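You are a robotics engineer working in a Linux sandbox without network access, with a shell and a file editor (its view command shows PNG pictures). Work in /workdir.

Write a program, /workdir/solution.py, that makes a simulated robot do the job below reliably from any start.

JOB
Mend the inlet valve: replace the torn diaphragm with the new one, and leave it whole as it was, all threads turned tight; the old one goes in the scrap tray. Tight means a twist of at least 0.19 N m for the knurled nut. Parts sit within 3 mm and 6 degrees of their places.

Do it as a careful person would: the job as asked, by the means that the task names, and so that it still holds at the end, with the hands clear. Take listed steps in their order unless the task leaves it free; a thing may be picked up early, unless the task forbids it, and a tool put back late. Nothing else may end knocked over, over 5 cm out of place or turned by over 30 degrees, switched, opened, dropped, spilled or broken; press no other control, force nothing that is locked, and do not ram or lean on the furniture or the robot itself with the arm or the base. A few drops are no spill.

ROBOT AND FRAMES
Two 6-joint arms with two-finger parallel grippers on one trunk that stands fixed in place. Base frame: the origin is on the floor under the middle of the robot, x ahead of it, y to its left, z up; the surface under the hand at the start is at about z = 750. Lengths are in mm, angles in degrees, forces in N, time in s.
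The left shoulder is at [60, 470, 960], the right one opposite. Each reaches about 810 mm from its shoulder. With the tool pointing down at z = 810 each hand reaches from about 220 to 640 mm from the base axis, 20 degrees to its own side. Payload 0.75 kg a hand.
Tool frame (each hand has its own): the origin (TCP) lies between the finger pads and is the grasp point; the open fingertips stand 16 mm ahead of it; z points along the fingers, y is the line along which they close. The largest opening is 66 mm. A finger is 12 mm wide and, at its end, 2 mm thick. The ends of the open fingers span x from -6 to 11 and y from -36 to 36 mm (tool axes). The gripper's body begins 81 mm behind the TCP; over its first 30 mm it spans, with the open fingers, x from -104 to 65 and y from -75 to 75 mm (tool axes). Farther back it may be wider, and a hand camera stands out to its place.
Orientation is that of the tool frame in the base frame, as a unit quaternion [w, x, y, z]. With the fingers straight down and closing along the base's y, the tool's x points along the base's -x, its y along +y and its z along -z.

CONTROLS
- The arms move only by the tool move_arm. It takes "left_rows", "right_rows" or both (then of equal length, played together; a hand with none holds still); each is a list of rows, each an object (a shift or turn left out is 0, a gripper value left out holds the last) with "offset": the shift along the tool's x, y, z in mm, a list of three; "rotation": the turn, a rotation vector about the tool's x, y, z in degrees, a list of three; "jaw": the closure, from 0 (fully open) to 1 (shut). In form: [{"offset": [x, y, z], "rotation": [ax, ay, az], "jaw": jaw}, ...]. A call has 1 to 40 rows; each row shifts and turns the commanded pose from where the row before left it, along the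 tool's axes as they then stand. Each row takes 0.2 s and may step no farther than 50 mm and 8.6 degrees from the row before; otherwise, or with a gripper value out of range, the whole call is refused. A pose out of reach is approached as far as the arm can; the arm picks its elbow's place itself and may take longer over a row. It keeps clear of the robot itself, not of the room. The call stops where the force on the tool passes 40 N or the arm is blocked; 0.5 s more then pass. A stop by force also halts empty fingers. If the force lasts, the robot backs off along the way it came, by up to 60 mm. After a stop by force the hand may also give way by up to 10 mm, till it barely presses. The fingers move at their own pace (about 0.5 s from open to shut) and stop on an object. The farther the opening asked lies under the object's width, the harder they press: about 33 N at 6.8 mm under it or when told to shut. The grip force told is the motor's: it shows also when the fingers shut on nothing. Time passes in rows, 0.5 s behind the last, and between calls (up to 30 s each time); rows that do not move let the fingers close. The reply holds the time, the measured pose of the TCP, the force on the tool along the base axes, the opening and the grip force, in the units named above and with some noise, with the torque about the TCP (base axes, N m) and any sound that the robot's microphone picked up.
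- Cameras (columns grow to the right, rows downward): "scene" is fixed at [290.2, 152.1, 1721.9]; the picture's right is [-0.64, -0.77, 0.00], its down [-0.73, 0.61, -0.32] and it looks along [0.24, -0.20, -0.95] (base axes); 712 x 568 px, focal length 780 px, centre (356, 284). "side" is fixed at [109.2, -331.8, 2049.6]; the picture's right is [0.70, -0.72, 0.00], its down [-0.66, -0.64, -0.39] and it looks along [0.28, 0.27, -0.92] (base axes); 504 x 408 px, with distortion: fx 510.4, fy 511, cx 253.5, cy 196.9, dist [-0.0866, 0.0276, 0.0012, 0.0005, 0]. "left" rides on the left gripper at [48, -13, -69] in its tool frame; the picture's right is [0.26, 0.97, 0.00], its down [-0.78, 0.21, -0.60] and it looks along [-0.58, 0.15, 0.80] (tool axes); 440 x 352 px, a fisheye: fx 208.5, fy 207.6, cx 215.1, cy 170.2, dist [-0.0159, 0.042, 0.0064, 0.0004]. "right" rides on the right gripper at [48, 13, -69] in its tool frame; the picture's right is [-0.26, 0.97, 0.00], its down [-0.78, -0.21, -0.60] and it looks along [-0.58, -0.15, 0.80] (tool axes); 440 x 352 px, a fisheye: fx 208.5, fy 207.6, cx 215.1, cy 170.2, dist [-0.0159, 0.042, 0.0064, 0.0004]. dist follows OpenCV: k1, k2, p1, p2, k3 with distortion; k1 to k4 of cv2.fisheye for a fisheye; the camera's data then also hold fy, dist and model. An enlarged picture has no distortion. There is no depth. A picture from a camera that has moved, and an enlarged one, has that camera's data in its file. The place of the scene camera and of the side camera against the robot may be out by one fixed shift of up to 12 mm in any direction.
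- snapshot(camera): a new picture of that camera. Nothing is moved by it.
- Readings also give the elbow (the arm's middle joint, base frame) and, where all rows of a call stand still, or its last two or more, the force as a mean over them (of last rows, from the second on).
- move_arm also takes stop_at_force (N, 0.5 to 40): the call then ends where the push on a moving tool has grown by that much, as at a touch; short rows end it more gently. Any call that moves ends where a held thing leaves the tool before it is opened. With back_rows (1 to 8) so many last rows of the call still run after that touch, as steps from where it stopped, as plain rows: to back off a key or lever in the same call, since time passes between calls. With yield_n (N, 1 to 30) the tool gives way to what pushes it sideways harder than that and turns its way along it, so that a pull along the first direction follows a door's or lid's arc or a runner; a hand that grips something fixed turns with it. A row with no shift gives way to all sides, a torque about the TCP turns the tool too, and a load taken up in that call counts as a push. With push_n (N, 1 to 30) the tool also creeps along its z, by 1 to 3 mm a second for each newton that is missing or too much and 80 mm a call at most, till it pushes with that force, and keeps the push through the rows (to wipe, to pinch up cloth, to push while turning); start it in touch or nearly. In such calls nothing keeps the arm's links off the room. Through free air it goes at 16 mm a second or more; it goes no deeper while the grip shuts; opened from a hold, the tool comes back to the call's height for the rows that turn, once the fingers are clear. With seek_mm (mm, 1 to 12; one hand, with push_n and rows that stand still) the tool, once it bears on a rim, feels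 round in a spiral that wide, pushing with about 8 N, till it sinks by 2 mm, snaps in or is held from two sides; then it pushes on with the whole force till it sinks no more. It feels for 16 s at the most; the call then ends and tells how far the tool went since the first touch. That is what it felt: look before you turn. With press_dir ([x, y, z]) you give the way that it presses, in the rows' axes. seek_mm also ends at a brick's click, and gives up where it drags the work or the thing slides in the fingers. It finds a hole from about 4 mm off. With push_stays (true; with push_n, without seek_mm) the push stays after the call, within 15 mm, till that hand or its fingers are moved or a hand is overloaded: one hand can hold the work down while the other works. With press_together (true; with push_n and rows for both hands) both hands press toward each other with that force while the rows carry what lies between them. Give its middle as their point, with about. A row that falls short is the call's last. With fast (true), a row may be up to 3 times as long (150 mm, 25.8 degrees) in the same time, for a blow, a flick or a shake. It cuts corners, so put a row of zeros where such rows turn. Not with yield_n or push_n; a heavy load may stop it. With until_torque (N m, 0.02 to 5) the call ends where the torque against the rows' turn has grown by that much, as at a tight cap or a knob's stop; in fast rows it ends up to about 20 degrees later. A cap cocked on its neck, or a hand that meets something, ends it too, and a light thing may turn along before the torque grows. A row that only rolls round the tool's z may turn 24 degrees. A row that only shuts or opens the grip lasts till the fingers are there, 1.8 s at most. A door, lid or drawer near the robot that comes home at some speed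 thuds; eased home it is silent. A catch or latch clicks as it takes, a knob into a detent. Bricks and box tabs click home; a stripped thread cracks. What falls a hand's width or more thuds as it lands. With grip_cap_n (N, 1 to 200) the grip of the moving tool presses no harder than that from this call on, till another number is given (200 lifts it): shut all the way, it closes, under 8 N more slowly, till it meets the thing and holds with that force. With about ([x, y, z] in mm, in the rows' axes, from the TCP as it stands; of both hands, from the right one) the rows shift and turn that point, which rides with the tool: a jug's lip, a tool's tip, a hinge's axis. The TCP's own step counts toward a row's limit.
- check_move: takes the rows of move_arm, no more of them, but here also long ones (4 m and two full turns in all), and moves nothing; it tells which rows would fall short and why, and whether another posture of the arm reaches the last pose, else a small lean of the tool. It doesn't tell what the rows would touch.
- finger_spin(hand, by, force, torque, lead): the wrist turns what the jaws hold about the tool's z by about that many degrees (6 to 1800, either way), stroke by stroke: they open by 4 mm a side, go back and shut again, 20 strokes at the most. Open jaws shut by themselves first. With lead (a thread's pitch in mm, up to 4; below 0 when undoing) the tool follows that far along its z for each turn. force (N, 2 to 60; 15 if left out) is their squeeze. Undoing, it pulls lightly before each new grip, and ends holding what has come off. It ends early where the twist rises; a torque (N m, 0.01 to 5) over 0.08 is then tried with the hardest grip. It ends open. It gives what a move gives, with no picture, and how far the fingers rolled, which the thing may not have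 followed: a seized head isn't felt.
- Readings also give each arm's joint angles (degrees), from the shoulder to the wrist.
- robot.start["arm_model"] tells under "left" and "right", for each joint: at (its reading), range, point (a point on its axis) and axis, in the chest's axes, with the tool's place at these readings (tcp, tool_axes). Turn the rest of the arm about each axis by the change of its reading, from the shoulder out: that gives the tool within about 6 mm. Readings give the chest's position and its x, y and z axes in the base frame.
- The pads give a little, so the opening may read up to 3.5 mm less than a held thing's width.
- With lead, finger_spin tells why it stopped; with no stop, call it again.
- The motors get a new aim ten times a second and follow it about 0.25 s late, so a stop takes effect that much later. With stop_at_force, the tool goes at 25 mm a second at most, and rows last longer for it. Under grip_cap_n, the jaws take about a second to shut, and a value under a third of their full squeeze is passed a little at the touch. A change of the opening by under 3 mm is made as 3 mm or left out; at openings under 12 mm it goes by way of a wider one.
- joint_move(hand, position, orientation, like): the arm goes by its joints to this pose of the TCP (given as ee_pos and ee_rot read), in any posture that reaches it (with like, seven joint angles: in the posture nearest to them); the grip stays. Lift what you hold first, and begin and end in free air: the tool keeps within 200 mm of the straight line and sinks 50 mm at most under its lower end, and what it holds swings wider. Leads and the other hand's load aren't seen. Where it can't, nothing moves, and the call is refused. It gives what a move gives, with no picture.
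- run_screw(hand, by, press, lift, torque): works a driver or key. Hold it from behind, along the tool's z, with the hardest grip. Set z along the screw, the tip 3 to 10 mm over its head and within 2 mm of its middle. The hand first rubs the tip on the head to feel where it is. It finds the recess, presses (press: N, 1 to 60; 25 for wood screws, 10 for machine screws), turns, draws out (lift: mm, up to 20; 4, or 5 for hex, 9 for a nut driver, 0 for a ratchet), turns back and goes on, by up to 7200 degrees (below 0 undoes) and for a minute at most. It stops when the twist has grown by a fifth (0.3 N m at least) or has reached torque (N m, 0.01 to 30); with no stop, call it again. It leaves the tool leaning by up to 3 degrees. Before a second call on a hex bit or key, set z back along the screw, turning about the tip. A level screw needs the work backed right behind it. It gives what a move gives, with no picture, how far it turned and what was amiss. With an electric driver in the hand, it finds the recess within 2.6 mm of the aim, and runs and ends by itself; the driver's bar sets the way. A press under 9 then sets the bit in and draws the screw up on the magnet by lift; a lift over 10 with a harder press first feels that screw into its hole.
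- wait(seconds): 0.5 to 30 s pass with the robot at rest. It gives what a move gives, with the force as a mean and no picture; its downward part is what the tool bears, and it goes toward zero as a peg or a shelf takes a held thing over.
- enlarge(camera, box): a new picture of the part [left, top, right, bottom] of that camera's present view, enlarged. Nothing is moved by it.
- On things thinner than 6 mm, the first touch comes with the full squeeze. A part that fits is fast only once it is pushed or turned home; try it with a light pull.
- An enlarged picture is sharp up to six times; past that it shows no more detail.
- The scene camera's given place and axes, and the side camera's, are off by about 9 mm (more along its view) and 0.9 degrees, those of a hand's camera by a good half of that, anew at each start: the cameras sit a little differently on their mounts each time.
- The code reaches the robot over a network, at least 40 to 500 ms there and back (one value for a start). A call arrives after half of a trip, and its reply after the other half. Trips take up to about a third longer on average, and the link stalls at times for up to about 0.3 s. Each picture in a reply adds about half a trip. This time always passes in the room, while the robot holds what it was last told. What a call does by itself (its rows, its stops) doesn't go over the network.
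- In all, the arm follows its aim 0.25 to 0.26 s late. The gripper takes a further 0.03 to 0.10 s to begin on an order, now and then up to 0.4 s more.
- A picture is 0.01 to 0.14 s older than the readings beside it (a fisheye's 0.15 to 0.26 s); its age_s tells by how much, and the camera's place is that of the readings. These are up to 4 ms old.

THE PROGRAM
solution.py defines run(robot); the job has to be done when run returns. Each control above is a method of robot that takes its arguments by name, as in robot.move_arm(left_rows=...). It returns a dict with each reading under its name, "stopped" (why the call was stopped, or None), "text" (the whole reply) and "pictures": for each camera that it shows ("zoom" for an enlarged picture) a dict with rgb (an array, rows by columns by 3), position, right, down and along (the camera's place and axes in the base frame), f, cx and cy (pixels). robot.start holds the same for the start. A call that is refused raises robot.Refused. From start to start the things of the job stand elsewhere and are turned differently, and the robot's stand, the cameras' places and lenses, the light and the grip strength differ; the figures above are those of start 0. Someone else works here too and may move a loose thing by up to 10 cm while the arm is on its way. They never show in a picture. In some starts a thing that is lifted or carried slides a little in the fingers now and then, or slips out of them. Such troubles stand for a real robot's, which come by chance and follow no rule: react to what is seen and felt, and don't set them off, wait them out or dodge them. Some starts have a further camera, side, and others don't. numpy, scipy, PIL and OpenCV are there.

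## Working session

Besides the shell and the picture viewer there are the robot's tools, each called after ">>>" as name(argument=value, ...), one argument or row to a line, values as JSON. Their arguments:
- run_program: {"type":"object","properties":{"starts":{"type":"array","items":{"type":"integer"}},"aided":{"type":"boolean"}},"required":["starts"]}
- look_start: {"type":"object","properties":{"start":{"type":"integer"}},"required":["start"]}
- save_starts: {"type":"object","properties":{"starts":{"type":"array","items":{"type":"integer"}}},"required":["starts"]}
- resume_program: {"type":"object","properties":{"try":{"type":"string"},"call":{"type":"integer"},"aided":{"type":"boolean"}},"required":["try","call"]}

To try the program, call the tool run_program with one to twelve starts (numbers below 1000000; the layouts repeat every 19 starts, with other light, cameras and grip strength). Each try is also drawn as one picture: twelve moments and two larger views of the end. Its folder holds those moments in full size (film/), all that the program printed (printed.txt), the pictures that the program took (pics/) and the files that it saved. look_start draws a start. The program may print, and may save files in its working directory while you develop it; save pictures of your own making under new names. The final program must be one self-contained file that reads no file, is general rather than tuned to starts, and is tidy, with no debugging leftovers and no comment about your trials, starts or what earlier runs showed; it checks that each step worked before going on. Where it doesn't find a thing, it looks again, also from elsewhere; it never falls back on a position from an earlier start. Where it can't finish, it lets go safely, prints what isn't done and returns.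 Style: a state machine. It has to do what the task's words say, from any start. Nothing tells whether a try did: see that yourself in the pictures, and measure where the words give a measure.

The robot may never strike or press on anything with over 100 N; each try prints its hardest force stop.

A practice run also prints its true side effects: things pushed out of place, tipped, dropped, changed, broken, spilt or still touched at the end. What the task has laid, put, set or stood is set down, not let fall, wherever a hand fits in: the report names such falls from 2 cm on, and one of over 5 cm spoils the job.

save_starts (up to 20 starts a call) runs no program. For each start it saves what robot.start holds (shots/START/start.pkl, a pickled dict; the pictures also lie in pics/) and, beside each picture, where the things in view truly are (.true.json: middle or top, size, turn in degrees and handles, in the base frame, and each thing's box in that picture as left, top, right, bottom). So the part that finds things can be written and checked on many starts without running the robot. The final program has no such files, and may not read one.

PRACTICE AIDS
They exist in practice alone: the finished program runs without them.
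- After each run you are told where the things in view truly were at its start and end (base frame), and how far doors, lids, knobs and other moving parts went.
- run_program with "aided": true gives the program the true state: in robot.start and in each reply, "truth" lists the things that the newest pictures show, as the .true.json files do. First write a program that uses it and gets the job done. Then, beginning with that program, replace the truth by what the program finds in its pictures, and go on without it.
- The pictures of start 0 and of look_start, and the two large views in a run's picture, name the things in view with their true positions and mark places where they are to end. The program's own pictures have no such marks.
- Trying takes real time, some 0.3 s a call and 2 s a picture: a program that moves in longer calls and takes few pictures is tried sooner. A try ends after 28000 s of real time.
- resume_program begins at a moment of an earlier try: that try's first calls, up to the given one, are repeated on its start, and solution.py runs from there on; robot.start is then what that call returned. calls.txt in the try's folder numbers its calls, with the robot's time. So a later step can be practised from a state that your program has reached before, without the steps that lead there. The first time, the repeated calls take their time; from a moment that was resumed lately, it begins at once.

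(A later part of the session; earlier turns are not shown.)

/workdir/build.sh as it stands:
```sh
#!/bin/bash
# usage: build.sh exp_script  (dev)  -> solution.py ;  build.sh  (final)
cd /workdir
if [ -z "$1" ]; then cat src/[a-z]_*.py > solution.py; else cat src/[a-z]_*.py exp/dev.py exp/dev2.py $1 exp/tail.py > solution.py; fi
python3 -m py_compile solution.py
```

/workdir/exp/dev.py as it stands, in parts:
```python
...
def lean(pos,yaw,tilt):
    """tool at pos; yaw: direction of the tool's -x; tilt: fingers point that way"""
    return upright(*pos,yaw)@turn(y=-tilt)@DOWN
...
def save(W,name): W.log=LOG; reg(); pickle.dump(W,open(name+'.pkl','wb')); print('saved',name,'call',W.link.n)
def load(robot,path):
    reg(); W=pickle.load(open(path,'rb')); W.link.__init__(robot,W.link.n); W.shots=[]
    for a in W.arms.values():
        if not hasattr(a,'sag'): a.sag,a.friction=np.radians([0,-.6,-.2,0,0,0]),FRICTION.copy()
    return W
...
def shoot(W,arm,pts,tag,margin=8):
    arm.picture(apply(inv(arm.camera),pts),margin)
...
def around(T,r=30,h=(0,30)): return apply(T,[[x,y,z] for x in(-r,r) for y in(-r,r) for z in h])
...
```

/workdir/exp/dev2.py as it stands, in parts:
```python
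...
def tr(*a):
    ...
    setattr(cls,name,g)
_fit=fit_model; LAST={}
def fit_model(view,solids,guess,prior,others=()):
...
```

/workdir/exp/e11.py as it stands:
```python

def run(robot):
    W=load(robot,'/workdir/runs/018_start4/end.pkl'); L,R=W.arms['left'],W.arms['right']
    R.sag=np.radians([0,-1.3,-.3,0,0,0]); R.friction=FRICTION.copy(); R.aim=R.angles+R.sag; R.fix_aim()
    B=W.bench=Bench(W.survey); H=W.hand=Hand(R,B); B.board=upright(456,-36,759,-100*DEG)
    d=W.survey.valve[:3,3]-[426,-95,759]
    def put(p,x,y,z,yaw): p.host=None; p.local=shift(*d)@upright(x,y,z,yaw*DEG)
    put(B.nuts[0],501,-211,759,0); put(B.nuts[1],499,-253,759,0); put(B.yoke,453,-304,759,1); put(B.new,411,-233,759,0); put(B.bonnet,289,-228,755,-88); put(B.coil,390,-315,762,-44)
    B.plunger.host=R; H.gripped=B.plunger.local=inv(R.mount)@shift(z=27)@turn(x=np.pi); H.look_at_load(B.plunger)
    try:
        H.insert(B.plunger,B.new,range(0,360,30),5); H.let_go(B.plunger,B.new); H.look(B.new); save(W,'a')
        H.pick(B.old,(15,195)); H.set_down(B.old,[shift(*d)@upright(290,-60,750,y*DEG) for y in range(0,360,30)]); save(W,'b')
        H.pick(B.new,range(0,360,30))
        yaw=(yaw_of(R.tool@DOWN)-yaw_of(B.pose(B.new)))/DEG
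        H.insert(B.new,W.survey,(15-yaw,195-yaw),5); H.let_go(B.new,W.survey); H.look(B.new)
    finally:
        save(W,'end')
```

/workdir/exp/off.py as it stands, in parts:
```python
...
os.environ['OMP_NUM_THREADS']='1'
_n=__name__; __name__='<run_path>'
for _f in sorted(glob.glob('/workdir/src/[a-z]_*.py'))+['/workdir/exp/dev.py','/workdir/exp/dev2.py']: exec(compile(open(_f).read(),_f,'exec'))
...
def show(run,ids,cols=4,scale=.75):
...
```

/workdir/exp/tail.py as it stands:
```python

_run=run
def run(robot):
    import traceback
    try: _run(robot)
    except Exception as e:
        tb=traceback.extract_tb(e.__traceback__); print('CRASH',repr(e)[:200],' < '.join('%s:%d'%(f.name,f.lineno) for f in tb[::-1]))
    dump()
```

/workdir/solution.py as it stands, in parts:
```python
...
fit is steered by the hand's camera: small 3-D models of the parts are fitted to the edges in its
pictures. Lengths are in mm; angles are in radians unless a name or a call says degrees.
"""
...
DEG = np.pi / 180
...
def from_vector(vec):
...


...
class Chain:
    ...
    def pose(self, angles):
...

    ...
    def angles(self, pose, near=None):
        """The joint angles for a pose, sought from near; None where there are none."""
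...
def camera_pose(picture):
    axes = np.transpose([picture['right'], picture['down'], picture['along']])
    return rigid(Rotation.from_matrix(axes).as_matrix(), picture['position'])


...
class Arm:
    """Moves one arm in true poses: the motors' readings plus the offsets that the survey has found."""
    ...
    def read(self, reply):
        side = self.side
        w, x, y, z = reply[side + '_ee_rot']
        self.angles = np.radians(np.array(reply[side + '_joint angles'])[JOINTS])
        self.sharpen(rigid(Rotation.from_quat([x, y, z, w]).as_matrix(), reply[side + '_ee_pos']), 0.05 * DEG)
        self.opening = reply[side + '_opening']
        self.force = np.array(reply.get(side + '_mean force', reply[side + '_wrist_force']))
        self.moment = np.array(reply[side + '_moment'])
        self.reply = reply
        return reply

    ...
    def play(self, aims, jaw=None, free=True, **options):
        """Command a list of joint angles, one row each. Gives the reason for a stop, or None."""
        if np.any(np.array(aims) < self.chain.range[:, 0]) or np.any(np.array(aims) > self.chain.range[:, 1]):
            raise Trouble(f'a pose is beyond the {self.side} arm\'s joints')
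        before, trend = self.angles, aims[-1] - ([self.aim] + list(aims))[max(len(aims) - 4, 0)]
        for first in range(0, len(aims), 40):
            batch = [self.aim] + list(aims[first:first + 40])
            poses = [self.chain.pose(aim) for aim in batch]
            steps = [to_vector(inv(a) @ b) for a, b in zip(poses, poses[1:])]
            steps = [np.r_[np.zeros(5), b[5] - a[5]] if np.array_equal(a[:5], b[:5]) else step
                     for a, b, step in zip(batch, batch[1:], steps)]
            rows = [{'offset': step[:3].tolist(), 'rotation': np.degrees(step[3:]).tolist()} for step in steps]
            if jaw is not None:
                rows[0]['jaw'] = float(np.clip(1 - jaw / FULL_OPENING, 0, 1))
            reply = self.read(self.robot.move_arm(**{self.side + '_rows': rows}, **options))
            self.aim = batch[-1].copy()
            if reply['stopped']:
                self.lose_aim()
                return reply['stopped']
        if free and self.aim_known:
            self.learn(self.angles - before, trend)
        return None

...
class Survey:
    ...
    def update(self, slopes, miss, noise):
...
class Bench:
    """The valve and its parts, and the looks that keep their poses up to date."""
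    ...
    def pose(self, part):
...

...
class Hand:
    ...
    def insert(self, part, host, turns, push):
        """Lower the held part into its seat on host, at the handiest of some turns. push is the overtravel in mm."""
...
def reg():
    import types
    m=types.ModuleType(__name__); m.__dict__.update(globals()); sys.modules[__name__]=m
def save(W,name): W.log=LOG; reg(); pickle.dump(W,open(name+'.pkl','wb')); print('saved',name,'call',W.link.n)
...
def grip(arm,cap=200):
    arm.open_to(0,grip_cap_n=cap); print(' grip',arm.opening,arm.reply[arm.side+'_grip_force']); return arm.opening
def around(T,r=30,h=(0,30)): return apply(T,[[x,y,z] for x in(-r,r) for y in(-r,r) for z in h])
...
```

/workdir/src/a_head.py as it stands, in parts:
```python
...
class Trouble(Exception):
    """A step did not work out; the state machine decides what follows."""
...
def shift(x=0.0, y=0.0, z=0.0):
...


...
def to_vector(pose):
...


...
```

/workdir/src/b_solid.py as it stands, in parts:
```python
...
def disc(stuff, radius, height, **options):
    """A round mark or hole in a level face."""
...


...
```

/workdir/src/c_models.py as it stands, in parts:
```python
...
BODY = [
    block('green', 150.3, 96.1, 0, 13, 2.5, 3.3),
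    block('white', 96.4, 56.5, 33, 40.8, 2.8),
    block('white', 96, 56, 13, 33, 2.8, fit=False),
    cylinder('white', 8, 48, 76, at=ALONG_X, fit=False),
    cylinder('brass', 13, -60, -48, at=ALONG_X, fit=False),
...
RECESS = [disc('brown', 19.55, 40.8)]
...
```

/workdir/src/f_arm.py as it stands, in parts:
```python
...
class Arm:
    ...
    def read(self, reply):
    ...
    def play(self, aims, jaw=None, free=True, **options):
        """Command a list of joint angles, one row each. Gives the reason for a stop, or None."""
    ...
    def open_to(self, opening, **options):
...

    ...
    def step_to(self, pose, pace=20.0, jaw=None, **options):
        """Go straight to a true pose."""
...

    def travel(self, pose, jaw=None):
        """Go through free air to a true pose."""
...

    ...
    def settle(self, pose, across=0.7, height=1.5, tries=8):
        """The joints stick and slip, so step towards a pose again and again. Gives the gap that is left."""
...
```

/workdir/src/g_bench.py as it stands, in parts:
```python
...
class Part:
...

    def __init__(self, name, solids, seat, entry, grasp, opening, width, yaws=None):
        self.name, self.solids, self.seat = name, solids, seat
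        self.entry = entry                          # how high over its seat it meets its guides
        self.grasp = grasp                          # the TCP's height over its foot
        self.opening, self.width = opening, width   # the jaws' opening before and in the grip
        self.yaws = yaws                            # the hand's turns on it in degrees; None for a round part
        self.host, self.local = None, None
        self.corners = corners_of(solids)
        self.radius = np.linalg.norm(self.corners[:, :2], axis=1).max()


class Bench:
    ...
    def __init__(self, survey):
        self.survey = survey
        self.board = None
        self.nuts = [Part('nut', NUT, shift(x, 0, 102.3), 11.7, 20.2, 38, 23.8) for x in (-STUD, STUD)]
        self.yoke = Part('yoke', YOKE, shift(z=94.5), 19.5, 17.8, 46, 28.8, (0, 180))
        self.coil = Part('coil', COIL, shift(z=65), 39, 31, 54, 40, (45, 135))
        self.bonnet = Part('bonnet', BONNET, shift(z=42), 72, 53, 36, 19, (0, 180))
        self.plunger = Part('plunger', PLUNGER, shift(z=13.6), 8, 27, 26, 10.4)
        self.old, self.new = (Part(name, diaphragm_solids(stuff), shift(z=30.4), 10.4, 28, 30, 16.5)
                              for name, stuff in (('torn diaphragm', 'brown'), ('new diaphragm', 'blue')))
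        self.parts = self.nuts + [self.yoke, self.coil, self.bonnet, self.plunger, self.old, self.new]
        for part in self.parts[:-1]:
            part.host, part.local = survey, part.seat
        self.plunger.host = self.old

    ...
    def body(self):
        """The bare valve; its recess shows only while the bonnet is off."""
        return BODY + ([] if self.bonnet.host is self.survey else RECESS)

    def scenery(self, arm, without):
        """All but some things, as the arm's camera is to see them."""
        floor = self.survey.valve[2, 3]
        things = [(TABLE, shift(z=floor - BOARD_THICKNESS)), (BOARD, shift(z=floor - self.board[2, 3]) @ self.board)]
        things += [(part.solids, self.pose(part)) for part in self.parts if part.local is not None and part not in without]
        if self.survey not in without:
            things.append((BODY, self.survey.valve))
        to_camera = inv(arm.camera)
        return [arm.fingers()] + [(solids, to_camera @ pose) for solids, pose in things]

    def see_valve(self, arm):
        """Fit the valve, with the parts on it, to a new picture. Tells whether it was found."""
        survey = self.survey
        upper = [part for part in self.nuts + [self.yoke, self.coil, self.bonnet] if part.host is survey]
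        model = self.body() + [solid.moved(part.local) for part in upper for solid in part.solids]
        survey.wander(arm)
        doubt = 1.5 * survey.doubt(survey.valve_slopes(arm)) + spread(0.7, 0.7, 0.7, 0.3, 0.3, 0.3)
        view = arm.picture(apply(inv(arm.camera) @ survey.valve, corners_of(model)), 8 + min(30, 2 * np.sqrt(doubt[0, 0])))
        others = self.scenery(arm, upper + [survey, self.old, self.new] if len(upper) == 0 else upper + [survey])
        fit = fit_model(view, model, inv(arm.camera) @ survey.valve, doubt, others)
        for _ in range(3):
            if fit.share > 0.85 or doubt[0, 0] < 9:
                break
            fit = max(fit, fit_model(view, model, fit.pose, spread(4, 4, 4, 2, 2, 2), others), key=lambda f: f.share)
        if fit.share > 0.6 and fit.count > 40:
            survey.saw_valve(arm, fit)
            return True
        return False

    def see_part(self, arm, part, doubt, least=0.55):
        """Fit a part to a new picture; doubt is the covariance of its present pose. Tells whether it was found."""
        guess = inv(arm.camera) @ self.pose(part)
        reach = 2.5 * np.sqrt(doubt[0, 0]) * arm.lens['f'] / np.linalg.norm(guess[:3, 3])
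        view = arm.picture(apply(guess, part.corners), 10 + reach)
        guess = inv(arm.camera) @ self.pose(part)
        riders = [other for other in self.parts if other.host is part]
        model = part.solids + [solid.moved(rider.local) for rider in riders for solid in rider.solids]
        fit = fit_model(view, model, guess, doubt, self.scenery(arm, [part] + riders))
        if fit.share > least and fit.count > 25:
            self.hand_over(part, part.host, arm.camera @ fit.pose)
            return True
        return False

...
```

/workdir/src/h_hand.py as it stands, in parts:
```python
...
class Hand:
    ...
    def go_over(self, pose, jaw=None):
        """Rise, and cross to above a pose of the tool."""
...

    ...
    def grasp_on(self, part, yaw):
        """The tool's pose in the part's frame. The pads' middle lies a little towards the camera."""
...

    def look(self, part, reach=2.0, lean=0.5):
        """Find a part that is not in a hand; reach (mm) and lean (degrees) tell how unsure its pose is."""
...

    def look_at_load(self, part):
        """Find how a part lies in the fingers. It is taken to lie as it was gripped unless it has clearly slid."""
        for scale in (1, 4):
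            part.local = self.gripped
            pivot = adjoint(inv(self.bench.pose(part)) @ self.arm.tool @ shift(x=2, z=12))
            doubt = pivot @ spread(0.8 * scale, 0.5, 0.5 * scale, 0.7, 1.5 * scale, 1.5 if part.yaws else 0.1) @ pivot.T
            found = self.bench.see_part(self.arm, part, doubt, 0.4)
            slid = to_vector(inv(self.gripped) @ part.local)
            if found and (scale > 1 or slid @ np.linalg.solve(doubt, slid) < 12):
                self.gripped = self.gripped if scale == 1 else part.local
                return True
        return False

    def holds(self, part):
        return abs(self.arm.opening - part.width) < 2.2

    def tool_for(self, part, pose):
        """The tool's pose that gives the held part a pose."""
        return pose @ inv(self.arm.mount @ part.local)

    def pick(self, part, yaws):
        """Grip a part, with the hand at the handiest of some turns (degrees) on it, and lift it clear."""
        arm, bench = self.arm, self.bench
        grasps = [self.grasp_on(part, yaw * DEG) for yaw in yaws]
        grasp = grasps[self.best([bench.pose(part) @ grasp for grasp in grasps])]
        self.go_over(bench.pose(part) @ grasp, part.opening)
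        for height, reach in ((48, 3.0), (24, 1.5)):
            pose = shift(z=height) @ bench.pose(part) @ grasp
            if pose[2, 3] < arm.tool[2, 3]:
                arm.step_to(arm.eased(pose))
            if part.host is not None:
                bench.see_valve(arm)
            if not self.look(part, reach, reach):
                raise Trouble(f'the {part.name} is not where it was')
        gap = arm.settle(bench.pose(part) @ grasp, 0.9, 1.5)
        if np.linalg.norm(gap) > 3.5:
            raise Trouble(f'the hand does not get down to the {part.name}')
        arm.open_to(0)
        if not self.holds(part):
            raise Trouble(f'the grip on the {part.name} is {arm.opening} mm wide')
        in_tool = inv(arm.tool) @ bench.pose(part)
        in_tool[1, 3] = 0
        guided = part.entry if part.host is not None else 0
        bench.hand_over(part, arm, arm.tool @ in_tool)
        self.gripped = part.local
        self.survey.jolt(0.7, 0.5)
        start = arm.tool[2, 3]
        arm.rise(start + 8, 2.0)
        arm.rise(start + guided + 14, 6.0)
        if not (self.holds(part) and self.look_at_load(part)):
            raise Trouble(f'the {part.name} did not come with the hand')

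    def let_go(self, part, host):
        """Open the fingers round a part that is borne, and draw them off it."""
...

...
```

```bash
cd /workdir && cat runs/025_start4/trace.txt
```

```text
  see#0 plunger@hand True 0.63 n91 [-0.6  0.3 -0.2 -0.2  1.6 -0. ]
INSERT plunger call 462
  see#1 new diaphragm True 0.79 n277 [-2.   0.5 -0.  -0.  -0.3  0. ]
  settle [-1.2 -0.7 -0.7] call 468
  see#2 new diaphragm True 0.85 n269 [-0.1 -0.5  0.3 -0.  -0.2  0. ]
  see#3 plunger@hand True 0.47 n67 [-0.5  0.3 -0.2 -0.3  1.4 -0. ]
  poise [0.  0.3] up 3.5 call 479
  dip lag -0.4 F 3.1
  sink left 3.2 [-0.2 -0.6] F 13.5
  jaw 26 26.3 
  see#4 new diaphragm True 0.74 n271 [-1.6 -0.9  0.9 -0.2  0.2  0. ]
PICK torn diaphragm call 485
  see#5 valve True 0.91 n314 [-0.2  0.  -0.1  0.1 -0.  -0.1]
  see#6 torn diaphragm False 0.39 n64 [ 2.8  0.2 -0.  -0.4  1.2  0. ]
```

```bash
cd /workdir && python3 - <<'E'
p='src/g_bench.py'; s=open(p).read()
s=s.replace('''        """The bare valve; its recess shows only while the bonnet is off."""
        return BODY + ([] if self.bonnet.host is self.survey else RECESS)
''','''        """The bare valve. While the bonnet is off, its recess shows the colour of the diaphragm in it."""
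        inside = [part for part in (self.old, self.new) if part.host is self.survey and self.bonnet.host is not self.survey]
        return BODY + [disc(part.solids[0].stuff, 19.55, 40.8) for part in inside]
''')
s=s.replace("things.append((BODY, self.survey.valve))","things.append((self.body(), self.survey.valve))")
s=s.replace("upper + [survey, self.old, self.new] if len(upper) == 0 else upper + [survey]","upper + [survey]")
open(p,'w').write(s)
p='exp/e11.py'; s=open(p).read()
a=s.index("    W=load"); b=s.index("        H.pick(B.old")
s=s[:a]+"""    W=load(robot,'/workdir/runs/025_start4/a.pkl'); L,R=W.arms['left'],W.arms['right']; B,H=W.bench,W.hand
    d=W.survey.valve[:3,3]-[426,-95,759]
    try:
"""+s[b:]
s=s.replace("H.pick(B.new,range(0,360,30))","H.go_over(R.tool); R.travel(lean((400,-110,930),-1.3,0)); shoot(W,R,around(W.survey.valve,50,(30,45)),'empty'); H.pick(B.new,range(0,360,30))")
open(p,'w').write(s)
E
./build.sh exp/e11.py
```

```text
(no output)
```

>>> resume_program(
  try="025_start4",
  call=485,
  aided=true,
)

```text
start 4: the program ran to its end; ended at 660 s after 11 calls; force stops 0; side effects: inlet torn is still touched; picture: runs/026_start4/film.png
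truly, at the start (base frame, mm): inlet valve body middle [428.0, -96.0, 816.0], turned -89.0 degrees; new diaphragm middle [411.0, -233.0, 770.0], turned -100.0 degrees; valve bonnet middle [428.0, -96.0, 832.0], turned -89.0 degrees; spacer ring middle [428.0, -96.0, 819.0], turned -89.0 degrees; solenoid coil middle [416.0, -96.0, 839.0], turned -89.0 degrees; yoke plate middle [428.0, -96.0, 857.0], turned -89.0 degrees; coil plug middle [393.0, -97.0, 842.0], turned -89.0 degrees; knurled nut middle [427.0, -58.0, 869.0], turned -89.0 degrees; knurled nut middle [429.0, -134.0, 869.0], turned -89.0 degrees; inlet scrap top [435.0, 186.0, 763.0], turned -100.0 degrees; scrap tray middle [435.0, 186.0, 770.0], turned -100.0 degrees; inlet valve parts board middle [456.0, -36.0, 754.0], turned -100.0 degrees
truly, at the end (base frame, mm): inlet valve body middle [426.0, -95.0, 816.0], turned -87.0 degrees; new diaphragm middle [410.0, -234.0, 770.0], turned -100.0 degrees; plunger middle [410.0, -233.0, 789.0], turned 2.0 degrees; return spring middle [410.0, -234.0, 805.0], turned 2.0 degrees; valve bonnet middle [287.0, -228.0, 787.0], turned -88.0 degrees; spacer ring middle [289.0, -229.0, 775.0], turned -88.0 degrees; solenoid coil middle [382.0, -323.0, 778.0], turned -44.0 degrees; yoke plate middle [453.0, -304.0, 763.0], turned 1.0 degrees; coil plug middle [366.0, -340.0, 778.0], turned -44.0 degrees; knurled nut middle [499.0, -253.0, 766.0], turned -13.0 degrees; knurled nut middle [501.0, -211.0, 766.0], turned 29.0 degrees; torn diaphragm middle [427.0, -95.0, 800.0], turned -87.0 degrees; inlet scrap top [435.0, 186.0, 763.0], turned -100.0 degrees; inlet valve parts board middle [456.0, -36.0, 754.0], turned -100.0 degrees; scrap tray middle [435.0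, 186.0, 770.0], turned -100.0 degrees; inlet valve leaflet middle [758.0, 107.0, 883.0], turned -96.0 degrees
saved end call 496
CRASH Trouble('the grip on the torn diaphragm is 13.4 mm wide') pick:1031 < g:1270 < run:1280 < run:1290
```

```bash
cd /workdir && cat runs/026_start4/trace.txt
```

```text
PICK torn diaphragm call 485
  see#0 valve True 0.97 n307 [-0.4 -0.  -0.9  0.1  0.1 -0.1]
  see#1 torn diaphragm True 0.70 n114 [-0.2  0.9  0.9  0.1  0.7  0. ]
  see#2 valve True 0.94 n291 [ 0.1  0.5  0.4  0.  -0.1 -0.1]
  see#3 torn diaphragm True 0.60 n116 [ 0.3 -0.3 -0.1  0.   0.  -0. ]
  settle [ 0.4  0.3 -0.5] call 495
  jaw 0 13.4 
```

```bash
cd /workdir && python3 - <<'E'
p='src/g_bench.py'; s=open(p).read()
s=s.replace("opening, width, yaws=None):","opening, width, yaws=None, squeeze=200):")
s=s.replace("        self.host, self.local = None, None\n","        self.squeeze = squeeze                      # the cap on the grip's force\n        self.host, self.local = None, None\n")
s=s.replace("10.4, 28, 30, 16.5)","10.4, 28, 30, 15.5, squeeze=16)")
open(p,'w').write(s)
p='src/h_hand.py'; s=open(p).read()
s=s.replace("arm.open_to(0)\n","arm.open_to(0, grip_cap_n=part.squeeze)\n")
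s=s.replace("part.width) < 2.2","part.width) < 2.6")
open(p,'w').write(s)
E
./build.sh exp/e11.py
```

```text
(no output)
```

>>> resume_program(
  try="025_start4",
  call=485,
  aided=true,
)

```text
start 4: the program ran to its end; ended at 662 s after 13 calls; force stops 0; side effects: none; picture: runs/027_start4/film.png
truly, at the start (base frame, mm): inlet valve body middle [428.0, -96.0, 816.0], turned -89.0 degrees; new diaphragm middle [411.0, -233.0, 770.0], turned -100.0 degrees; valve bonnet middle [428.0, -96.0, 832.0], turned -89.0 degrees; spacer ring middle [428.0, -96.0, 819.0], turned -89.0 degrees; solenoid coil middle [416.0, -96.0, 839.0], turned -89.0 degrees; yoke plate middle [428.0, -96.0, 857.0], turned -89.0 degrees; coil plug middle [393.0, -97.0, 842.0], turned -89.0 degrees; knurled nut middle [427.0, -58.0, 869.0], turned -89.0 degrees; knurled nut middle [429.0, -134.0, 869.0], turned -89.0 degrees; inlet scrap top [435.0, 186.0, 763.0], turned -100.0 degrees; scrap tray middle [435.0, 186.0, 770.0], turned -100.0 degrees; inlet valve parts board middle [456.0, -36.0, 754.0], turned -100.0 degrees
truly, at the end (base frame, mm): inlet valve body middle [426.0, -95.0, 816.0], turned -87.0 degrees; new diaphragm middle [410.0, -234.0, 770.0], turned -100.0 degrees; plunger middle [410.0, -233.0, 789.0], turned 2.0 degrees; return spring middle [410.0, -234.0, 805.0], turned 2.0 degrees; valve bonnet middle [287.0, -228.0, 787.0], turned -88.0 degrees; spacer ring middle [289.0, -229.0, 775.0], turned -88.0 degrees; solenoid coil middle [382.0, -323.0, 778.0], turned -44.0 degrees; yoke plate middle [453.0, -304.0, 763.0], turned 1.0 degrees; coil plug middle [366.0, -340.0, 778.0], turned -44.0 degrees; knurled nut middle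 [499.0, -253.0, 766.0], turned -13.0 degrees; knurled nut middle [501.0, -211.0, 766.0], turned 29.0 degrees; torn diaphragm middle [427.0, -95.0, 800.0], turned -87.0 degrees; inlet scrap top [435.0, 186.0, 763.0], turned -100.0 degrees; inlet valve parts board middle [456.0, -36.0, 754.0], turned -100.0 degrees; scrap tray middle [435.0, 186.0, 770.0], turned -100.0 degrees; inlet valve leaflet middle [758.0, 107.0, 883.0], turned -96.0 degrees
saved end call 498
CRASH AttributeError("'Part' object has no attribute 'squeeze'") pick:1030 < g:1271 < run:1281 < run:1291
```

```bash
cd /workdir && tail -n +7 runs/027_start4/trace.txt
```

```text
(no output)
```

```bash
cd /workdir && cat >> exp/dev2.py <<'E'
_load=load
def load(robot,path):
    W=_load(robot,path)
    if hasattr(W,'bench'):
        fresh=Bench(W.survey)
        for p,q in zip(W.bench.parts,fresh.parts): p.__dict__.update({k:v for k,v in q.__dict__.items() if k not in('host','local')})
    if hasattr(robot,'adopt'): robot.adopt(W)
    return W
E
cat > exp/mock.py <<'E'
# dry test of solution.py: perfect arms, fits return their guess.  python3 exp/mock.py [start]
import sys,pickle,os,numpy as np
os.makedirs('/tmp/mock',exist_ok=True); os.chdir('/tmp/mock')
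G={'__name__':'<run_path>'}; exec(compile(open('/workdir/solution.py').read(),'solution.py','exec'),G); globals().update({k:v for k,v in G.items() if not k.startswith('__')})
class Mock:
    class Refused(Exception): pass
    def __init__(s,k):
        s.start=pickle.load(open(f'/workdir/shots/{k}/start.pkl','rb')); s.arms={h:Arm(s,h) for h in('left','right')}; s.q={h:a.angles for h,a in s.arms.items()}; s.op={h:66. for h in s.q}; s.t=0
    def adopt(s,W):
        for h,a in W.arms.items(): s.arms[h].chain=a.chain; s.arms[h].mount=a.told_mount; s.q[h]=a.aim.copy(); s.op[h]=a.opening
    def reply(s,**k):
        r=dict(t=s.t,stopped=None,text='',truth=[],**k)
        for h,q in s.q.items():
            p=s.arms[h].chain.pose(q); x,y,z,w=Rotation.from_matrix(p[:3,:3]).as_quat()
            r.update({h+'_ee_pos':p[:3,3],h+'_ee_rot':[w,x,y,z],h+'_joint angles':np.insert(np.degrees(q),2,0),h+'_opening':s.op[h],h+'_wrist_force':np.zeros(3),h+'_moment':np.zeros(3),h+'_grip_force':0})
        return r
    def move_arm(s,**k):
        for h in s.q:
            rows=k.get(h+'_rows',[]); assert len(rows)<=40; s.t+=len(rows)*.2+.35
            for r in rows:
                o,t=np.array(r.get('offset',[0,0,0.])),np.radians(r.get('rotation',[0,0,0.])); ch=s.arms[h].chain
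                assert np.linalg.norm(o)<=50 and np.linalg.norm(t)<=(8.6 if t[:2].any() else 24)*DEG,r
                q=ch.angles(ch.pose(s.q[h])@from_vector(np.r_[o,t]),s.q[h]); assert q is not None,'reach'; s.q[h]=q
                if 'jaw' in r: s.op[h]=66*(1-r['jaw'])
        return s.reply()
    def joint_move(s,hand,like,**k): s.q[hand]=np.radians(np.delete(like,2)); s.t+=.9; return s.reply()
    def wait(s,seconds): return s.reply()
    def cam(s,c):
        if c not in s.q: return dict(s.start['pictures'][c])
        p=s.arms[c].chain.pose(s.q[c])@s.arms[c].mount
        return {**s.start['pictures'][c],'position':p[:3,3],'right':p[:3,0],'down':p[:3,1],'along':p[:3,2]}
    def snapshot(s,camera): return {'pictures':{camera:s.cam(camera)}}
    def enlarge(s,camera,box): assert box[2]>box[0] and box[3]>box[1]; s.t+=.5; return {'pictures':{'zoom':s.cam(camera)}}
G['_fit' if '_fit' in G else 'fit_model']=lambda v,m,g,p,o=():G['Fit'](g,np.diag([9,9,9,1e4,1e4,1e4]),.9,200)
G['Hand'].holds=lambda s,p:True
if os.path.exists('/workdir/exp/mockpatch.py'): exec(open('/workdir/exp/mockpatch.py').read())
for k in sys.argv[1:] or [4]:
    M=Mock(k); G['run'](M); print('mock',k,'t %.0f'%M.t)
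E
./build.sh exp/e11.py; python3 exp/mock.py
```

```text
saved b call 512
saved end call 552
mock 4 t 86
```

>>> resume_program(
  try="025_start4",
  call=485,
  aided=true,
)

```text
start 4: the program ran to its end; ended at 647 s after 0 calls; force stops 0; side effects: none; picture: runs/028_start4/film.png
truly, at the start (base frame, mm): inlet valve body middle [428.0, -96.0, 816.0], turned -89.0 degrees; new diaphragm middle [411.0, -233.0, 770.0], turned -100.0 degrees; valve bonnet middle [428.0, -96.0, 832.0], turned -89.0 degrees; spacer ring middle [428.0, -96.0, 819.0], turned -89.0 degrees; solenoid coil middle [416.0, -96.0, 839.0], turned -89.0 degrees; yoke plate middle [428.0, -96.0, 857.0], turned -89.0 degrees; coil plug middle [393.0, -97.0, 842.0], turned -89.0 degrees; knurled nut middle [427.0, -58.0, 869.0], turned -89.0 degrees; knurled nut middle [429.0, -134.0, 869.0], turned -89.0 degrees; inlet scrap top [435.0, 186.0, 763.0], turned -100.0 degrees; scrap tray middle [435.0, 186.0, 770.0], turned -100.0 degrees; inlet valve parts board middle [456.0, -36.0, 754.0], turned -100.0 degrees
truly, at the end (base frame, mm): inlet valve body middle [426.0, -95.0, 816.0], turned -87.0 degrees; new diaphragm middle [410.0, -234.0, 770.0], turned -100.0 degrees; plunger middle [410.0, -233.0, 789.0], turned 2.0 degrees; return spring middle [410.0, -234.0, 805.0], turned 2.0 degrees; valve bonnet middle [287.0, -228.0, 787.0], turned -88.0 degrees; spacer ring middle [289.0, -229.0, 775.0], turned -88.0 degrees; solenoid coil middle [382.0, -323.0, 778.0], turned -44.0 degrees; yoke plate middle [453.0, -304.0, 763.0], turned 1.0 degrees; coil plug middle [366.0, -340.0, 778.0], turned -44.0 degrees; knurled nut middle [499.0, -253.0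, 766.0], turned -13.0 degrees; knurled nut middle [501.0, -211.0, 766.0], turned 29.0 degrees; torn diaphragm middle [427.0, -95.0, 800.0], turned -87.0 degrees; inlet scrap top [435.0, 186.0, 763.0], turned -100.0 degrees; inlet valve parts board middle [456.0, -36.0, 754.0], turned -100.0 degrees; teal napkin middle [619.0, -506.0, 769.0], its own corners [[691.0, -514.0, 752.0], [665.0, -587.0, 751.0], [624.0, -536.0, 799.0], [642.0, -422.0, 751.0]], 26% lying open; scrap tray middle [435.0, 186.0, 770.0], turned -100.0 degrees
CRASH TypeError('Robot.__getattr__.<locals>.call() takes 0 positional arguments but 1 was given') load:1282 < run:1286 < run:1299
```

```bash
cd /workdir; tail -n +7 runs/028_start4/trace.txt
```

```text
(no output)
```

```bash
cd /workdir && sed -i "s/if hasattr(robot,'adopt'): robot.adopt(W)/if type(robot).__name__=='Mock': robot.adopt(W)/" exp/dev2.py && ./build.sh exp/e11.py
```

```text
(no output)
```

>>> resume_program(
  try="025_start4",
  call=485,
  aided=true,
)

```text
start 4: the program ran to its end; ended at 656 s after 6 calls; force stops 0; side effects: none; picture: runs/029_start4/film.png
truly, at the start (base frame, mm): inlet valve body middle [428.0, -96.0, 816.0], turned -89.0 degrees; new diaphragm middle [411.0, -233.0, 770.0], turned -100.0 degrees; valve bonnet middle [428.0, -96.0, 832.0], turned -89.0 degrees; spacer ring middle [428.0, -96.0, 819.0], turned -89.0 degrees; solenoid coil middle [416.0, -96.0, 839.0], turned -89.0 degrees; yoke plate middle [428.0, -96.0, 857.0], turned -89.0 degrees; coil plug middle [393.0, -97.0, 842.0], turned -89.0 degrees; knurled nut middle [427.0, -58.0, 869.0], turned -89.0 degrees; knurled nut middle [429.0, -134.0, 869.0], turned -89.0 degrees; inlet scrap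 top [435.0, 186.0, 763.0], turned -100.0 degrees; scrap tray middle [435.0, 186.0, 770.0], turned -100.0 degrees; inlet valve parts board middle [456.0, -36.0, 754.0], turned -100.0 degrees
truly, at the end (base frame, mm): inlet valve body middle [426.0, -95.0, 816.0], turned -87.0 degrees; new diaphragm middle [410.0, -234.0, 770.0], turned -100.0 degrees; plunger middle [410.0, -233.0, 789.0], turned 2.0 degrees; return spring middle [410.0, -234.0, 805.0], turned 2.0 degrees; valve bonnet middle [287.0, -228.0, 787.0], turned -88.0 degrees; spacer ring middle [289.0, -229.0, 775.0], turned -88.0 degrees; solenoid coil middle [382.0, -323.0, 778.0], turned -44.0 degrees; yoke plate middle [453.0, -304.0, 763.0], turned 1.0 degrees; coil plug middle [366.0, -340.0, 778.0], turned -44.0 degrees; knurled nut middle [499.0, -253.0, 766.0], turned -13.0 degrees; knurled nut middle [501.0, -211.0, 766.0], turned 29.0 degrees; torn diaphragm middle [427.0, -95.0, 800.0], turned -87.0 degrees; inlet scrap top [435.0, 186.0, 763.0], turned -100.0 degrees; inlet valve parts board middle [456.0, -36.0, 754.0], turned -100.0 degrees; scrap tray middle [435.0, 186.0, 770.0], turned -100.0 degrees; inlet valve leaflet middle [758.0, 107.0, 883.0], turned -96.0 degrees
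saved end call 491
CRASH Trouble('the torn diaphragm is not where it was') pick:1026 < g:1271 < run:1289 < run:1299
```

```bash
cd /workdir && tail -n +7 runs/029_start4/trace.txt
```

```text
(no output)
```

```bash
cd /workdir && cat runs/029_start4/trace.txt; sed -i "s/def see_part(self, arm, part, doubt, least=0.55)/def see_part(self, arm, part, doubt, least=0.42)/" src/g_bench.py && ./build.sh exp/e11.py
```

```text
PICK torn diaphragm call 485
  see#0 valve True 0.95 n303 [-0.7  0.1 -0.1  0.   0.1 -0.1]
  see#1 torn diaphragm False 0.31 n52 [ 3.  -0.8  0.5  0.2  2.4  0. ]
```

>>> resume_program(
  try="025_start4",
  call=485,
  aided=true,
)

```text
start 4: the program ran to its end; ended at 673 s after 22 calls; force stops 0; side effects: inlet torn is still touched; picture: runs/030_start4/film.png
truly, at the start (base frame, mm): inlet valve body middle [428.0, -96.0, 816.0], turned -89.0 degrees; new diaphragm middle [411.0, -233.0, 770.0], turned -100.0 degrees; valve bonnet middle [428.0, -96.0, 832.0], turned -89.0 degrees; spacer ring middle [428.0, -96.0, 819.0], turned -89.0 degrees; solenoid coil middle [416.0, -96.0, 839.0], turned -89.0 degrees; yoke plate middle [428.0, -96.0, 857.0], turned -89.0 degrees; coil plug middle [393.0, -97.0, 842.0], turned -89.0 degrees; knurled nut middle [427.0, -58.0, 869.0], turned -89.0 degrees; knurled nut middle [429.0, -134.0, 869.0], turned -89.0 degrees; inlet scrap top [435.0, 186.0, 763.0], turned -100.0 degrees; scrap tray middle [435.0, 186.0, 770.0], turned -100.0 degrees; inlet valve parts board middle [456.0, -36.0, 754.0], turned -100.0 degrees
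truly, at the end (base frame, mm): inlet valve body middle [426.0, -95.0, 816.0], turned -87.0 degrees; new diaphragm middle [410.0, -234.0, 770.0], turned -100.0 degrees; plunger middle [410.0, -233.0, 789.0], turned 2.0 degrees; return spring middle [410.0, -234.0, 805.0], turned 2.0 degrees; valve bonnet middle [287.0, -228.0, 787.0], turned -88.0 degrees; spacer ring middle [289.0, -229.0, 775.0], turned -88.0 degrees; solenoid coil middle [382.0, -323.0, 778.0], turned -44.0 degrees; yoke plate middle [453.0, -304.0, 763.0], turned 1.0 degrees; coil plug middle [366.0, -340.0, 778.0], turned -44.0 degrees; knurled nut middle [499.0, -253.0, 766.0], turned -13.0 degrees; knurled nut middle [501.0, -211.0, 766.0], turned 29.0 degrees; torn diaphragm middle [291.0, -65.0, 801.0], turned -119.0 degrees; inlet scrap top [435.0, 186.0, 763.0], turned -100.0 degrees; inlet valve parts board middle [456.0, -36.0, 754.0], turned -100.0 degrees; scrap tray middle [435.0, 186.0, 770.0], turned -100.0 degrees; green shorts middle [702.0, 478.0, 781.0], its own corners (two of the hem, then the upper outer ends) [[743.0, 525.0, 751.0], [636.0, 505.0, 751.0], [624.0, 494.0, 784.0], [699.0, 584.0, 752.0]], the middle of its top edge [622.0, 444.0, 807.0], 22% lying open
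saved end call 507
CRASH Trouble('the torn diaphragm was lost on the way') set_down:1060 < g:1271 < run:1289 < run:1299
```

```bash
cd /workdir && tail -n +7 runs/030_start4/trace.txt
```

```text
  jaw 0 14.0 
  see#4 torn diaphragm@hand False 0.36 n118 [-0.8 -1.1  0.3  0.5 -1.  -0. ]
  see#5 torn diaphragm@hand True 0.41 n86 [-4.1 -2.1 -4.5 -1.   2.4  0. ]
SET_DOWN torn diaphragm call 501
  see#6 torn diaphragm@hand False 0.33 n100 [-0.4  0.4  0.2  0.  -0.1 -0. ]
  see#7 torn diaphragm@hand False 0.37 n86 [-0.2  0.3  0.7 -0.  -0.1 -0. ]
```

```bash
cd /workdir && python3 -c "
exec(open('/workdir/exp/off.py').read())
show('029_start4',[1],3,1); a=cv2.imread('/tmp/o.png')
show('030_start4',[4,6],3,1); cv2.imwrite('/tmp/o.png',np.hstack([a,cv2.imread('/tmp/o.png')]))"
```

```text
(no output)
```

View /tmp/o.png

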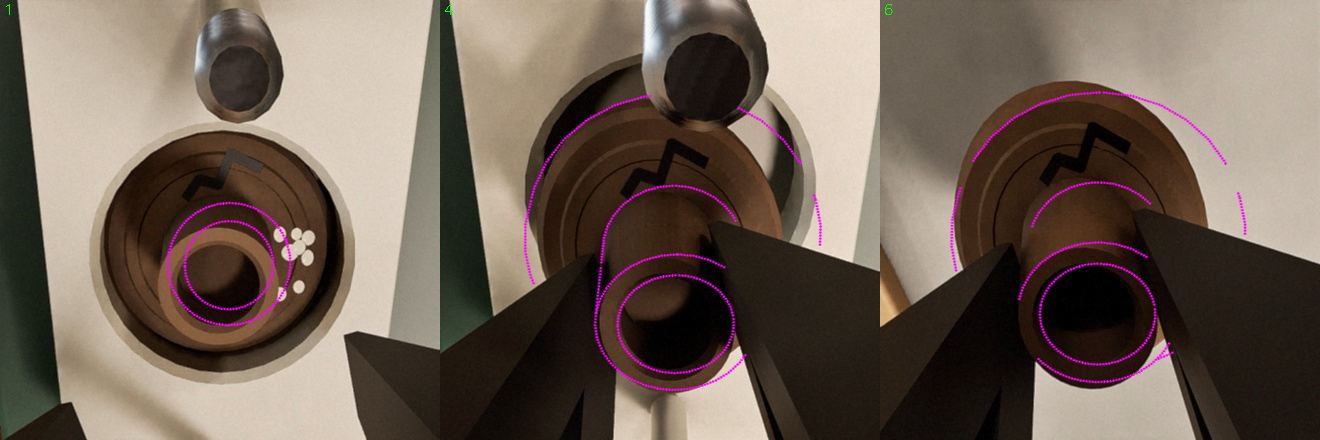

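```bash
cd /workdir && python3 - <<'E'
p='src/h_hand.py'; s=open(p).read()
s=s.replace("""            if part.host is not None:
                bench.see_valve(arm)
            if not self.look(part, reach, reach):
""","""            if not (self.look(part, reach, reach) if part.host is None else bench.see_valve(arm)):
""")
open(p,'w').write(s)
E
cat > exp/e12.py <<'E'

def run(robot):
    W=load(robot,'/workdir/runs/025_start4/a.pkl'); L,R=W.arms['left'],W.arms['right']; B,H=W.bench,W.hand
    try:
        g=H.grasp_on(B.new,45*DEG); H.go_over(B.pose(B.new)@g,30); R.step_to(shift(z=30)@B.pose(B.new)@g); H.look(B.new); R.settle(B.pose(B.new)@g)
        for cap in(1,2,3,5,8,16):
            R.open_to(0,grip_cap_n=cap); o=R.opening; R.play([R.aim]*5,free=False); print(cap,o,R.opening,R.reply['right_grip_force']); H.look(B.new); R.open_to(26)
    finally:
        save(W,'end')
E
./build.sh exp/e12.py; python3 exp/mock.py | tail -1
```

```text
mock 4 t 33
```

>>> resume_program(
  try="025_start4",
  call=485,
  aided=true,
)

```text
start 4: the program ran to its end; ended at 687 s after 33 calls; force stops 0; side effects: none; picture: runs/031_start4/film.png
truly, at the start (base frame, mm): inlet valve body middle [428.0, -96.0, 816.0], turned -89.0 degrees; new diaphragm middle [411.0, -233.0, 770.0], turned -100.0 degrees; valve bonnet middle [428.0, -96.0, 832.0], turned -89.0 degrees; spacer ring middle [428.0, -96.0, 819.0], turned -89.0 degrees; solenoid coil middle [416.0, -96.0, 839.0], turned -89.0 degrees; yoke plate middle [428.0, -96.0, 857.0], turned -89.0 degrees; coil plug middle [393.0, -97.0, 842.0], turned -89.0 degrees; knurled nut middle [427.0, -58.0, 869.0], turned -89.0 degrees; knurled nut middle [429.0, -134.0, 869.0], turned -89.0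 degrees; inlet scrap top [435.0, 186.0, 763.0], turned -100.0 degrees; scrap tray middle [435.0, 186.0, 770.0], turned -100.0 degrees; inlet valve parts board middle [456.0, -36.0, 754.0], turned -100.0 degrees
truly, at the end (base frame, mm): inlet valve body middle [426.0, -95.0, 816.0], turned -87.0 degrees; new diaphragm middle [410.0, -235.0, 770.0], turned -99.0 degrees; plunger middle [411.0, -235.0, 789.0], turned 2.0 degrees; return spring middle [411.0, -235.0, 805.0], turned 2.0 degrees; valve bonnet middle [287.0, -228.0, 787.0], turned -88.0 degrees; spacer ring middle [289.0, -229.0, 775.0], turned -88.0 degrees; solenoid coil middle [382.0, -323.0, 778.0], turned -44.0 degrees; yoke plate middle [453.0, -304.0, 763.0], turned 1.0 degrees; coil plug middle [366.0, -340.0, 778.0], turned -44.0 degrees; knurled nut middle [499.0, -253.0, 766.0], turned -13.0 degrees; knurled nut middle [501.0, -211.0, 766.0], turned 29.0 degrees; torn diaphragm middle [427.0, -95.0, 800.0], turned -87.0 degrees; inlet scrap top [435.0, 186.0, 763.0], turned -100.0 degrees; inlet valve parts board middle [456.0, -36.0, 754.0], turned -100.0 degrees; teal napkin middle [619.0, -506.0, 769.0], its own corners [[691.0, -514.0, 752.0], [665.0, -587.0, 751.0], [624.0, -536.0, 799.0], [642.0, -422.0, 751.0]], 26% lying open; scrap tray middle [435.0, 186.0, 770.0], turned -100.0 degrees
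1 17.9 17.9 1.5
2 17.9 17.9 3.7
3 17.9 17.9 3.3
5 17.6 17.6 7.1
8 17.4 17.4 9.2
16 17.4 17.4 15.1
saved end call 518
```

```bash
cd /workdir && grep -v jaw runs/031_start4/trace.txt; python3 -c "
exec(open('/workdir/exp/off.py').read())
show('031_start4',[1,3,4,6],4,.75)"
```

```text
  see#0 new diaphragm True 0.74 n271 [ 0.5  0.3 -1.2 -0.1 -0.1 -0. ]
  settle [-0.2 -0.3 -0. ] call 494
  see#1 new diaphragm True 0.68 n201 [ 0.7 -0.6  0.9  0.1 -0.  -0. ]
  see#2 new diaphragm True 0.66 n201 [ 0.1 -0.   0.1  0.1 -0.1 -0. ]
  see#3 new diaphragm True 0.69 n205 [ 0.4 -0.5 -0.   0.  -0.  -0. ]
  see#4 new diaphragm True 0.68 n201 [-0.3 -0.1  0.2  0.1 -0.  -0. ]
  see#5 new diaphragm True 0.64 n196 [-0.   0.2 -0.  -0.  -0.1 -0. ]
  see#6 new diaphragm True 0.66 n198 [-0.1 -0.3 -0.2 -0.  -0.1 -0. ]
```

View /tmp/o.png

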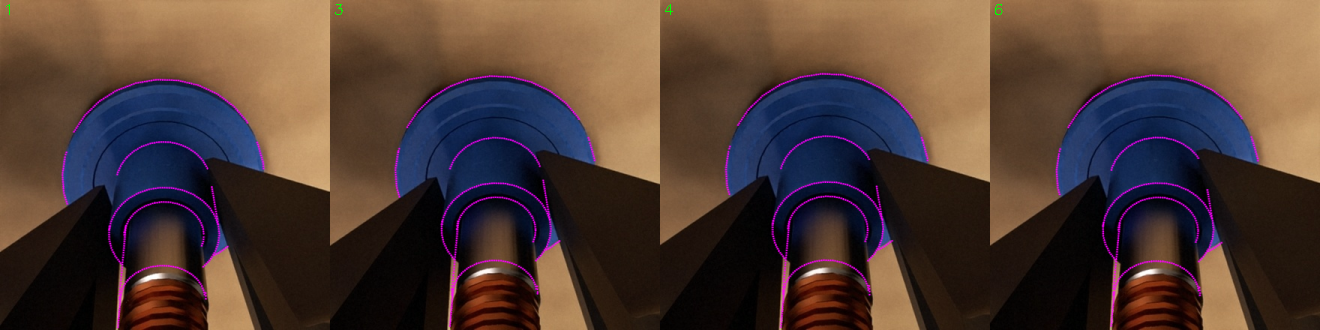

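```bash
cd /workdir && python3 - <<'E'
p='src/h_hand.py'; s=open(p).read()
s=s.replace("""                return True
        return False

    def holds""","""                return True
        part.local = self.gripped
        return False

    def check_load(self, part):
        if not self.holds(part):
            raise Trouble(f'the {part.name} is not in the fingers')
        self.look_at_load(part)

    def holds""")
s=s.replace("""        if not (self.holds(part) and self.look_at_load(part)):
            raise Trouble(f'the {part.name} did not come with the hand')
""","        self.check_load(part)\n")
s=s.replace("""        if not (self.holds(part) and self.look_at_load(part)):
            raise Trouble(f'the {part.name} was lost on the way')
        tool =""","        self.check_load(part)\n        tool =")
s=s.replace("""            if not (self.holds(part) and self.look_at_load(part)):
                raise Trouble(f'the {part.name} was lost on the way')
""","            self.check_load(part)\n")
s=s.replace("grip_cap_n=part.squeeze)","grip_cap_n=part.squeeze if part.squeeze > 20 or self.bench.plunger.host is part else 5)")
open(p,'w').write(s)
p='src/g_bench.py'; s=open(p).read()
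s=s.replace("30, 15.5, squeeze=16","30, 16, squeeze=16")
open(p,'w').write(s)
p='exp/e11.py'; s=open(p).read()
s=s.replace("H.look(B.new)\n","""H.look(B.new,.7); save(W,'c')
        for p,turns in((B.bonnet,(0,180)),(B.coil,(0,)),(B.yoke,(0,180))):
            H.go_over(B.pose(p)@H.grasp_on(p,p.yaws[0]*DEG)); H.look(p,5,5); H.look(p,3,3)
            H.pick(p,p.yaws); H.insert(p,W.survey,turns,4); H.let_go(p,W.survey); B.see_valve(R); H.look(p,1.5); tr('LOCAL',to_vector(p.local)/U); save(W,p.name)
""")
open(p,'w').write(s)
E
./build.sh exp/e11.py; python3 exp/mock.py | tail -1
```

```text
mock 4 t 248
```

>>> resume_program(
  try="025_start4",
  call=485,
  aided=true,
)

```text
start 4: the program ran to its end; ended at 946 s after 249 calls; force stops 0; side effects: none; picture: runs/032_start4/film.png
truly, at the start (base frame, mm): inlet valve body middle [428.0, -96.0, 816.0], turned -89.0 degrees; new diaphragm middle [411.0, -233.0, 770.0], turned -100.0 degrees; valve bonnet middle [428.0, -96.0, 832.0], turned -89.0 degrees; spacer ring middle [428.0, -96.0, 819.0], turned -89.0 degrees; solenoid coil middle [416.0, -96.0, 839.0], turned -89.0 degrees; yoke plate middle [428.0, -96.0, 857.0], turned -89.0 degrees; coil plug middle [393.0, -97.0, 842.0], turned -89.0 degrees; knurled nut middle [427.0, -58.0, 869.0], turned -89.0 degrees; knurled nut middle [429.0, -134.0, 869.0], turned -89.0 degrees; inlet scrap top [435.0, 186.0, 763.0], turned -100.0 degrees; scrap tray middle [435.0, 186.0, 770.0], turned -100.0 degrees; inlet valve parts board middle [456.0, -36.0, 754.0], turned -100.0 degrees
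truly, at the end (base frame, mm): inlet valve body middle [427.0, -95.0, 816.0], turned -87.0 degrees; valve bonnet middle [427.0, -95.0, 832.0], turned -87.0 degrees; spacer ring middle [426.0, -96.0, 819.0], turned -87.0 degrees; solenoid coil middle [416.0, -95.0, 839.0], turned -87.0 degrees; yoke plate middle [427.0, -95.0, 858.0], turned 93.0 degrees; coil plug middle [392.0, -96.0, 842.0], turned -87.0 degrees; knurled nut middle [500.0, -253.0, 766.0], turned -13.0 degrees; knurled nut middle [501.0, -211.0, 766.0], turned 29.0 degrees; torn diaphragm middle [291.0, -61.0, 761.0], turned -118.0 degrees; inlet scrap top [435.0, 186.0, 763.0], turned -100.0 degrees; inlet valve parts board middle [456.0, -36.0, 754.0], turned -100.0 degrees; scrap tray middle [435.0, 186.0, 770.0], turned -100.0 degrees; inlet valve leaflet middle [758.0, 107.0, 883.0], turned -96.0 degrees; green shorts middle [702.0, 478.0, 781.0], its own corners (two of the hem, then the upper outer ends) [[743.0, 525.0, 751.0], [636.0, 505.0, 751.0], [624.0, 494.0, 784.0], [699.0, 584.0, 752.0]], the middle of its top edge [622.0, 444.0, 807.0], 22% lying open
saved b call 514
saved c call 565
saved bonnet call 634
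saved coil call 688
saved yoke call 734
saved end call 734
```

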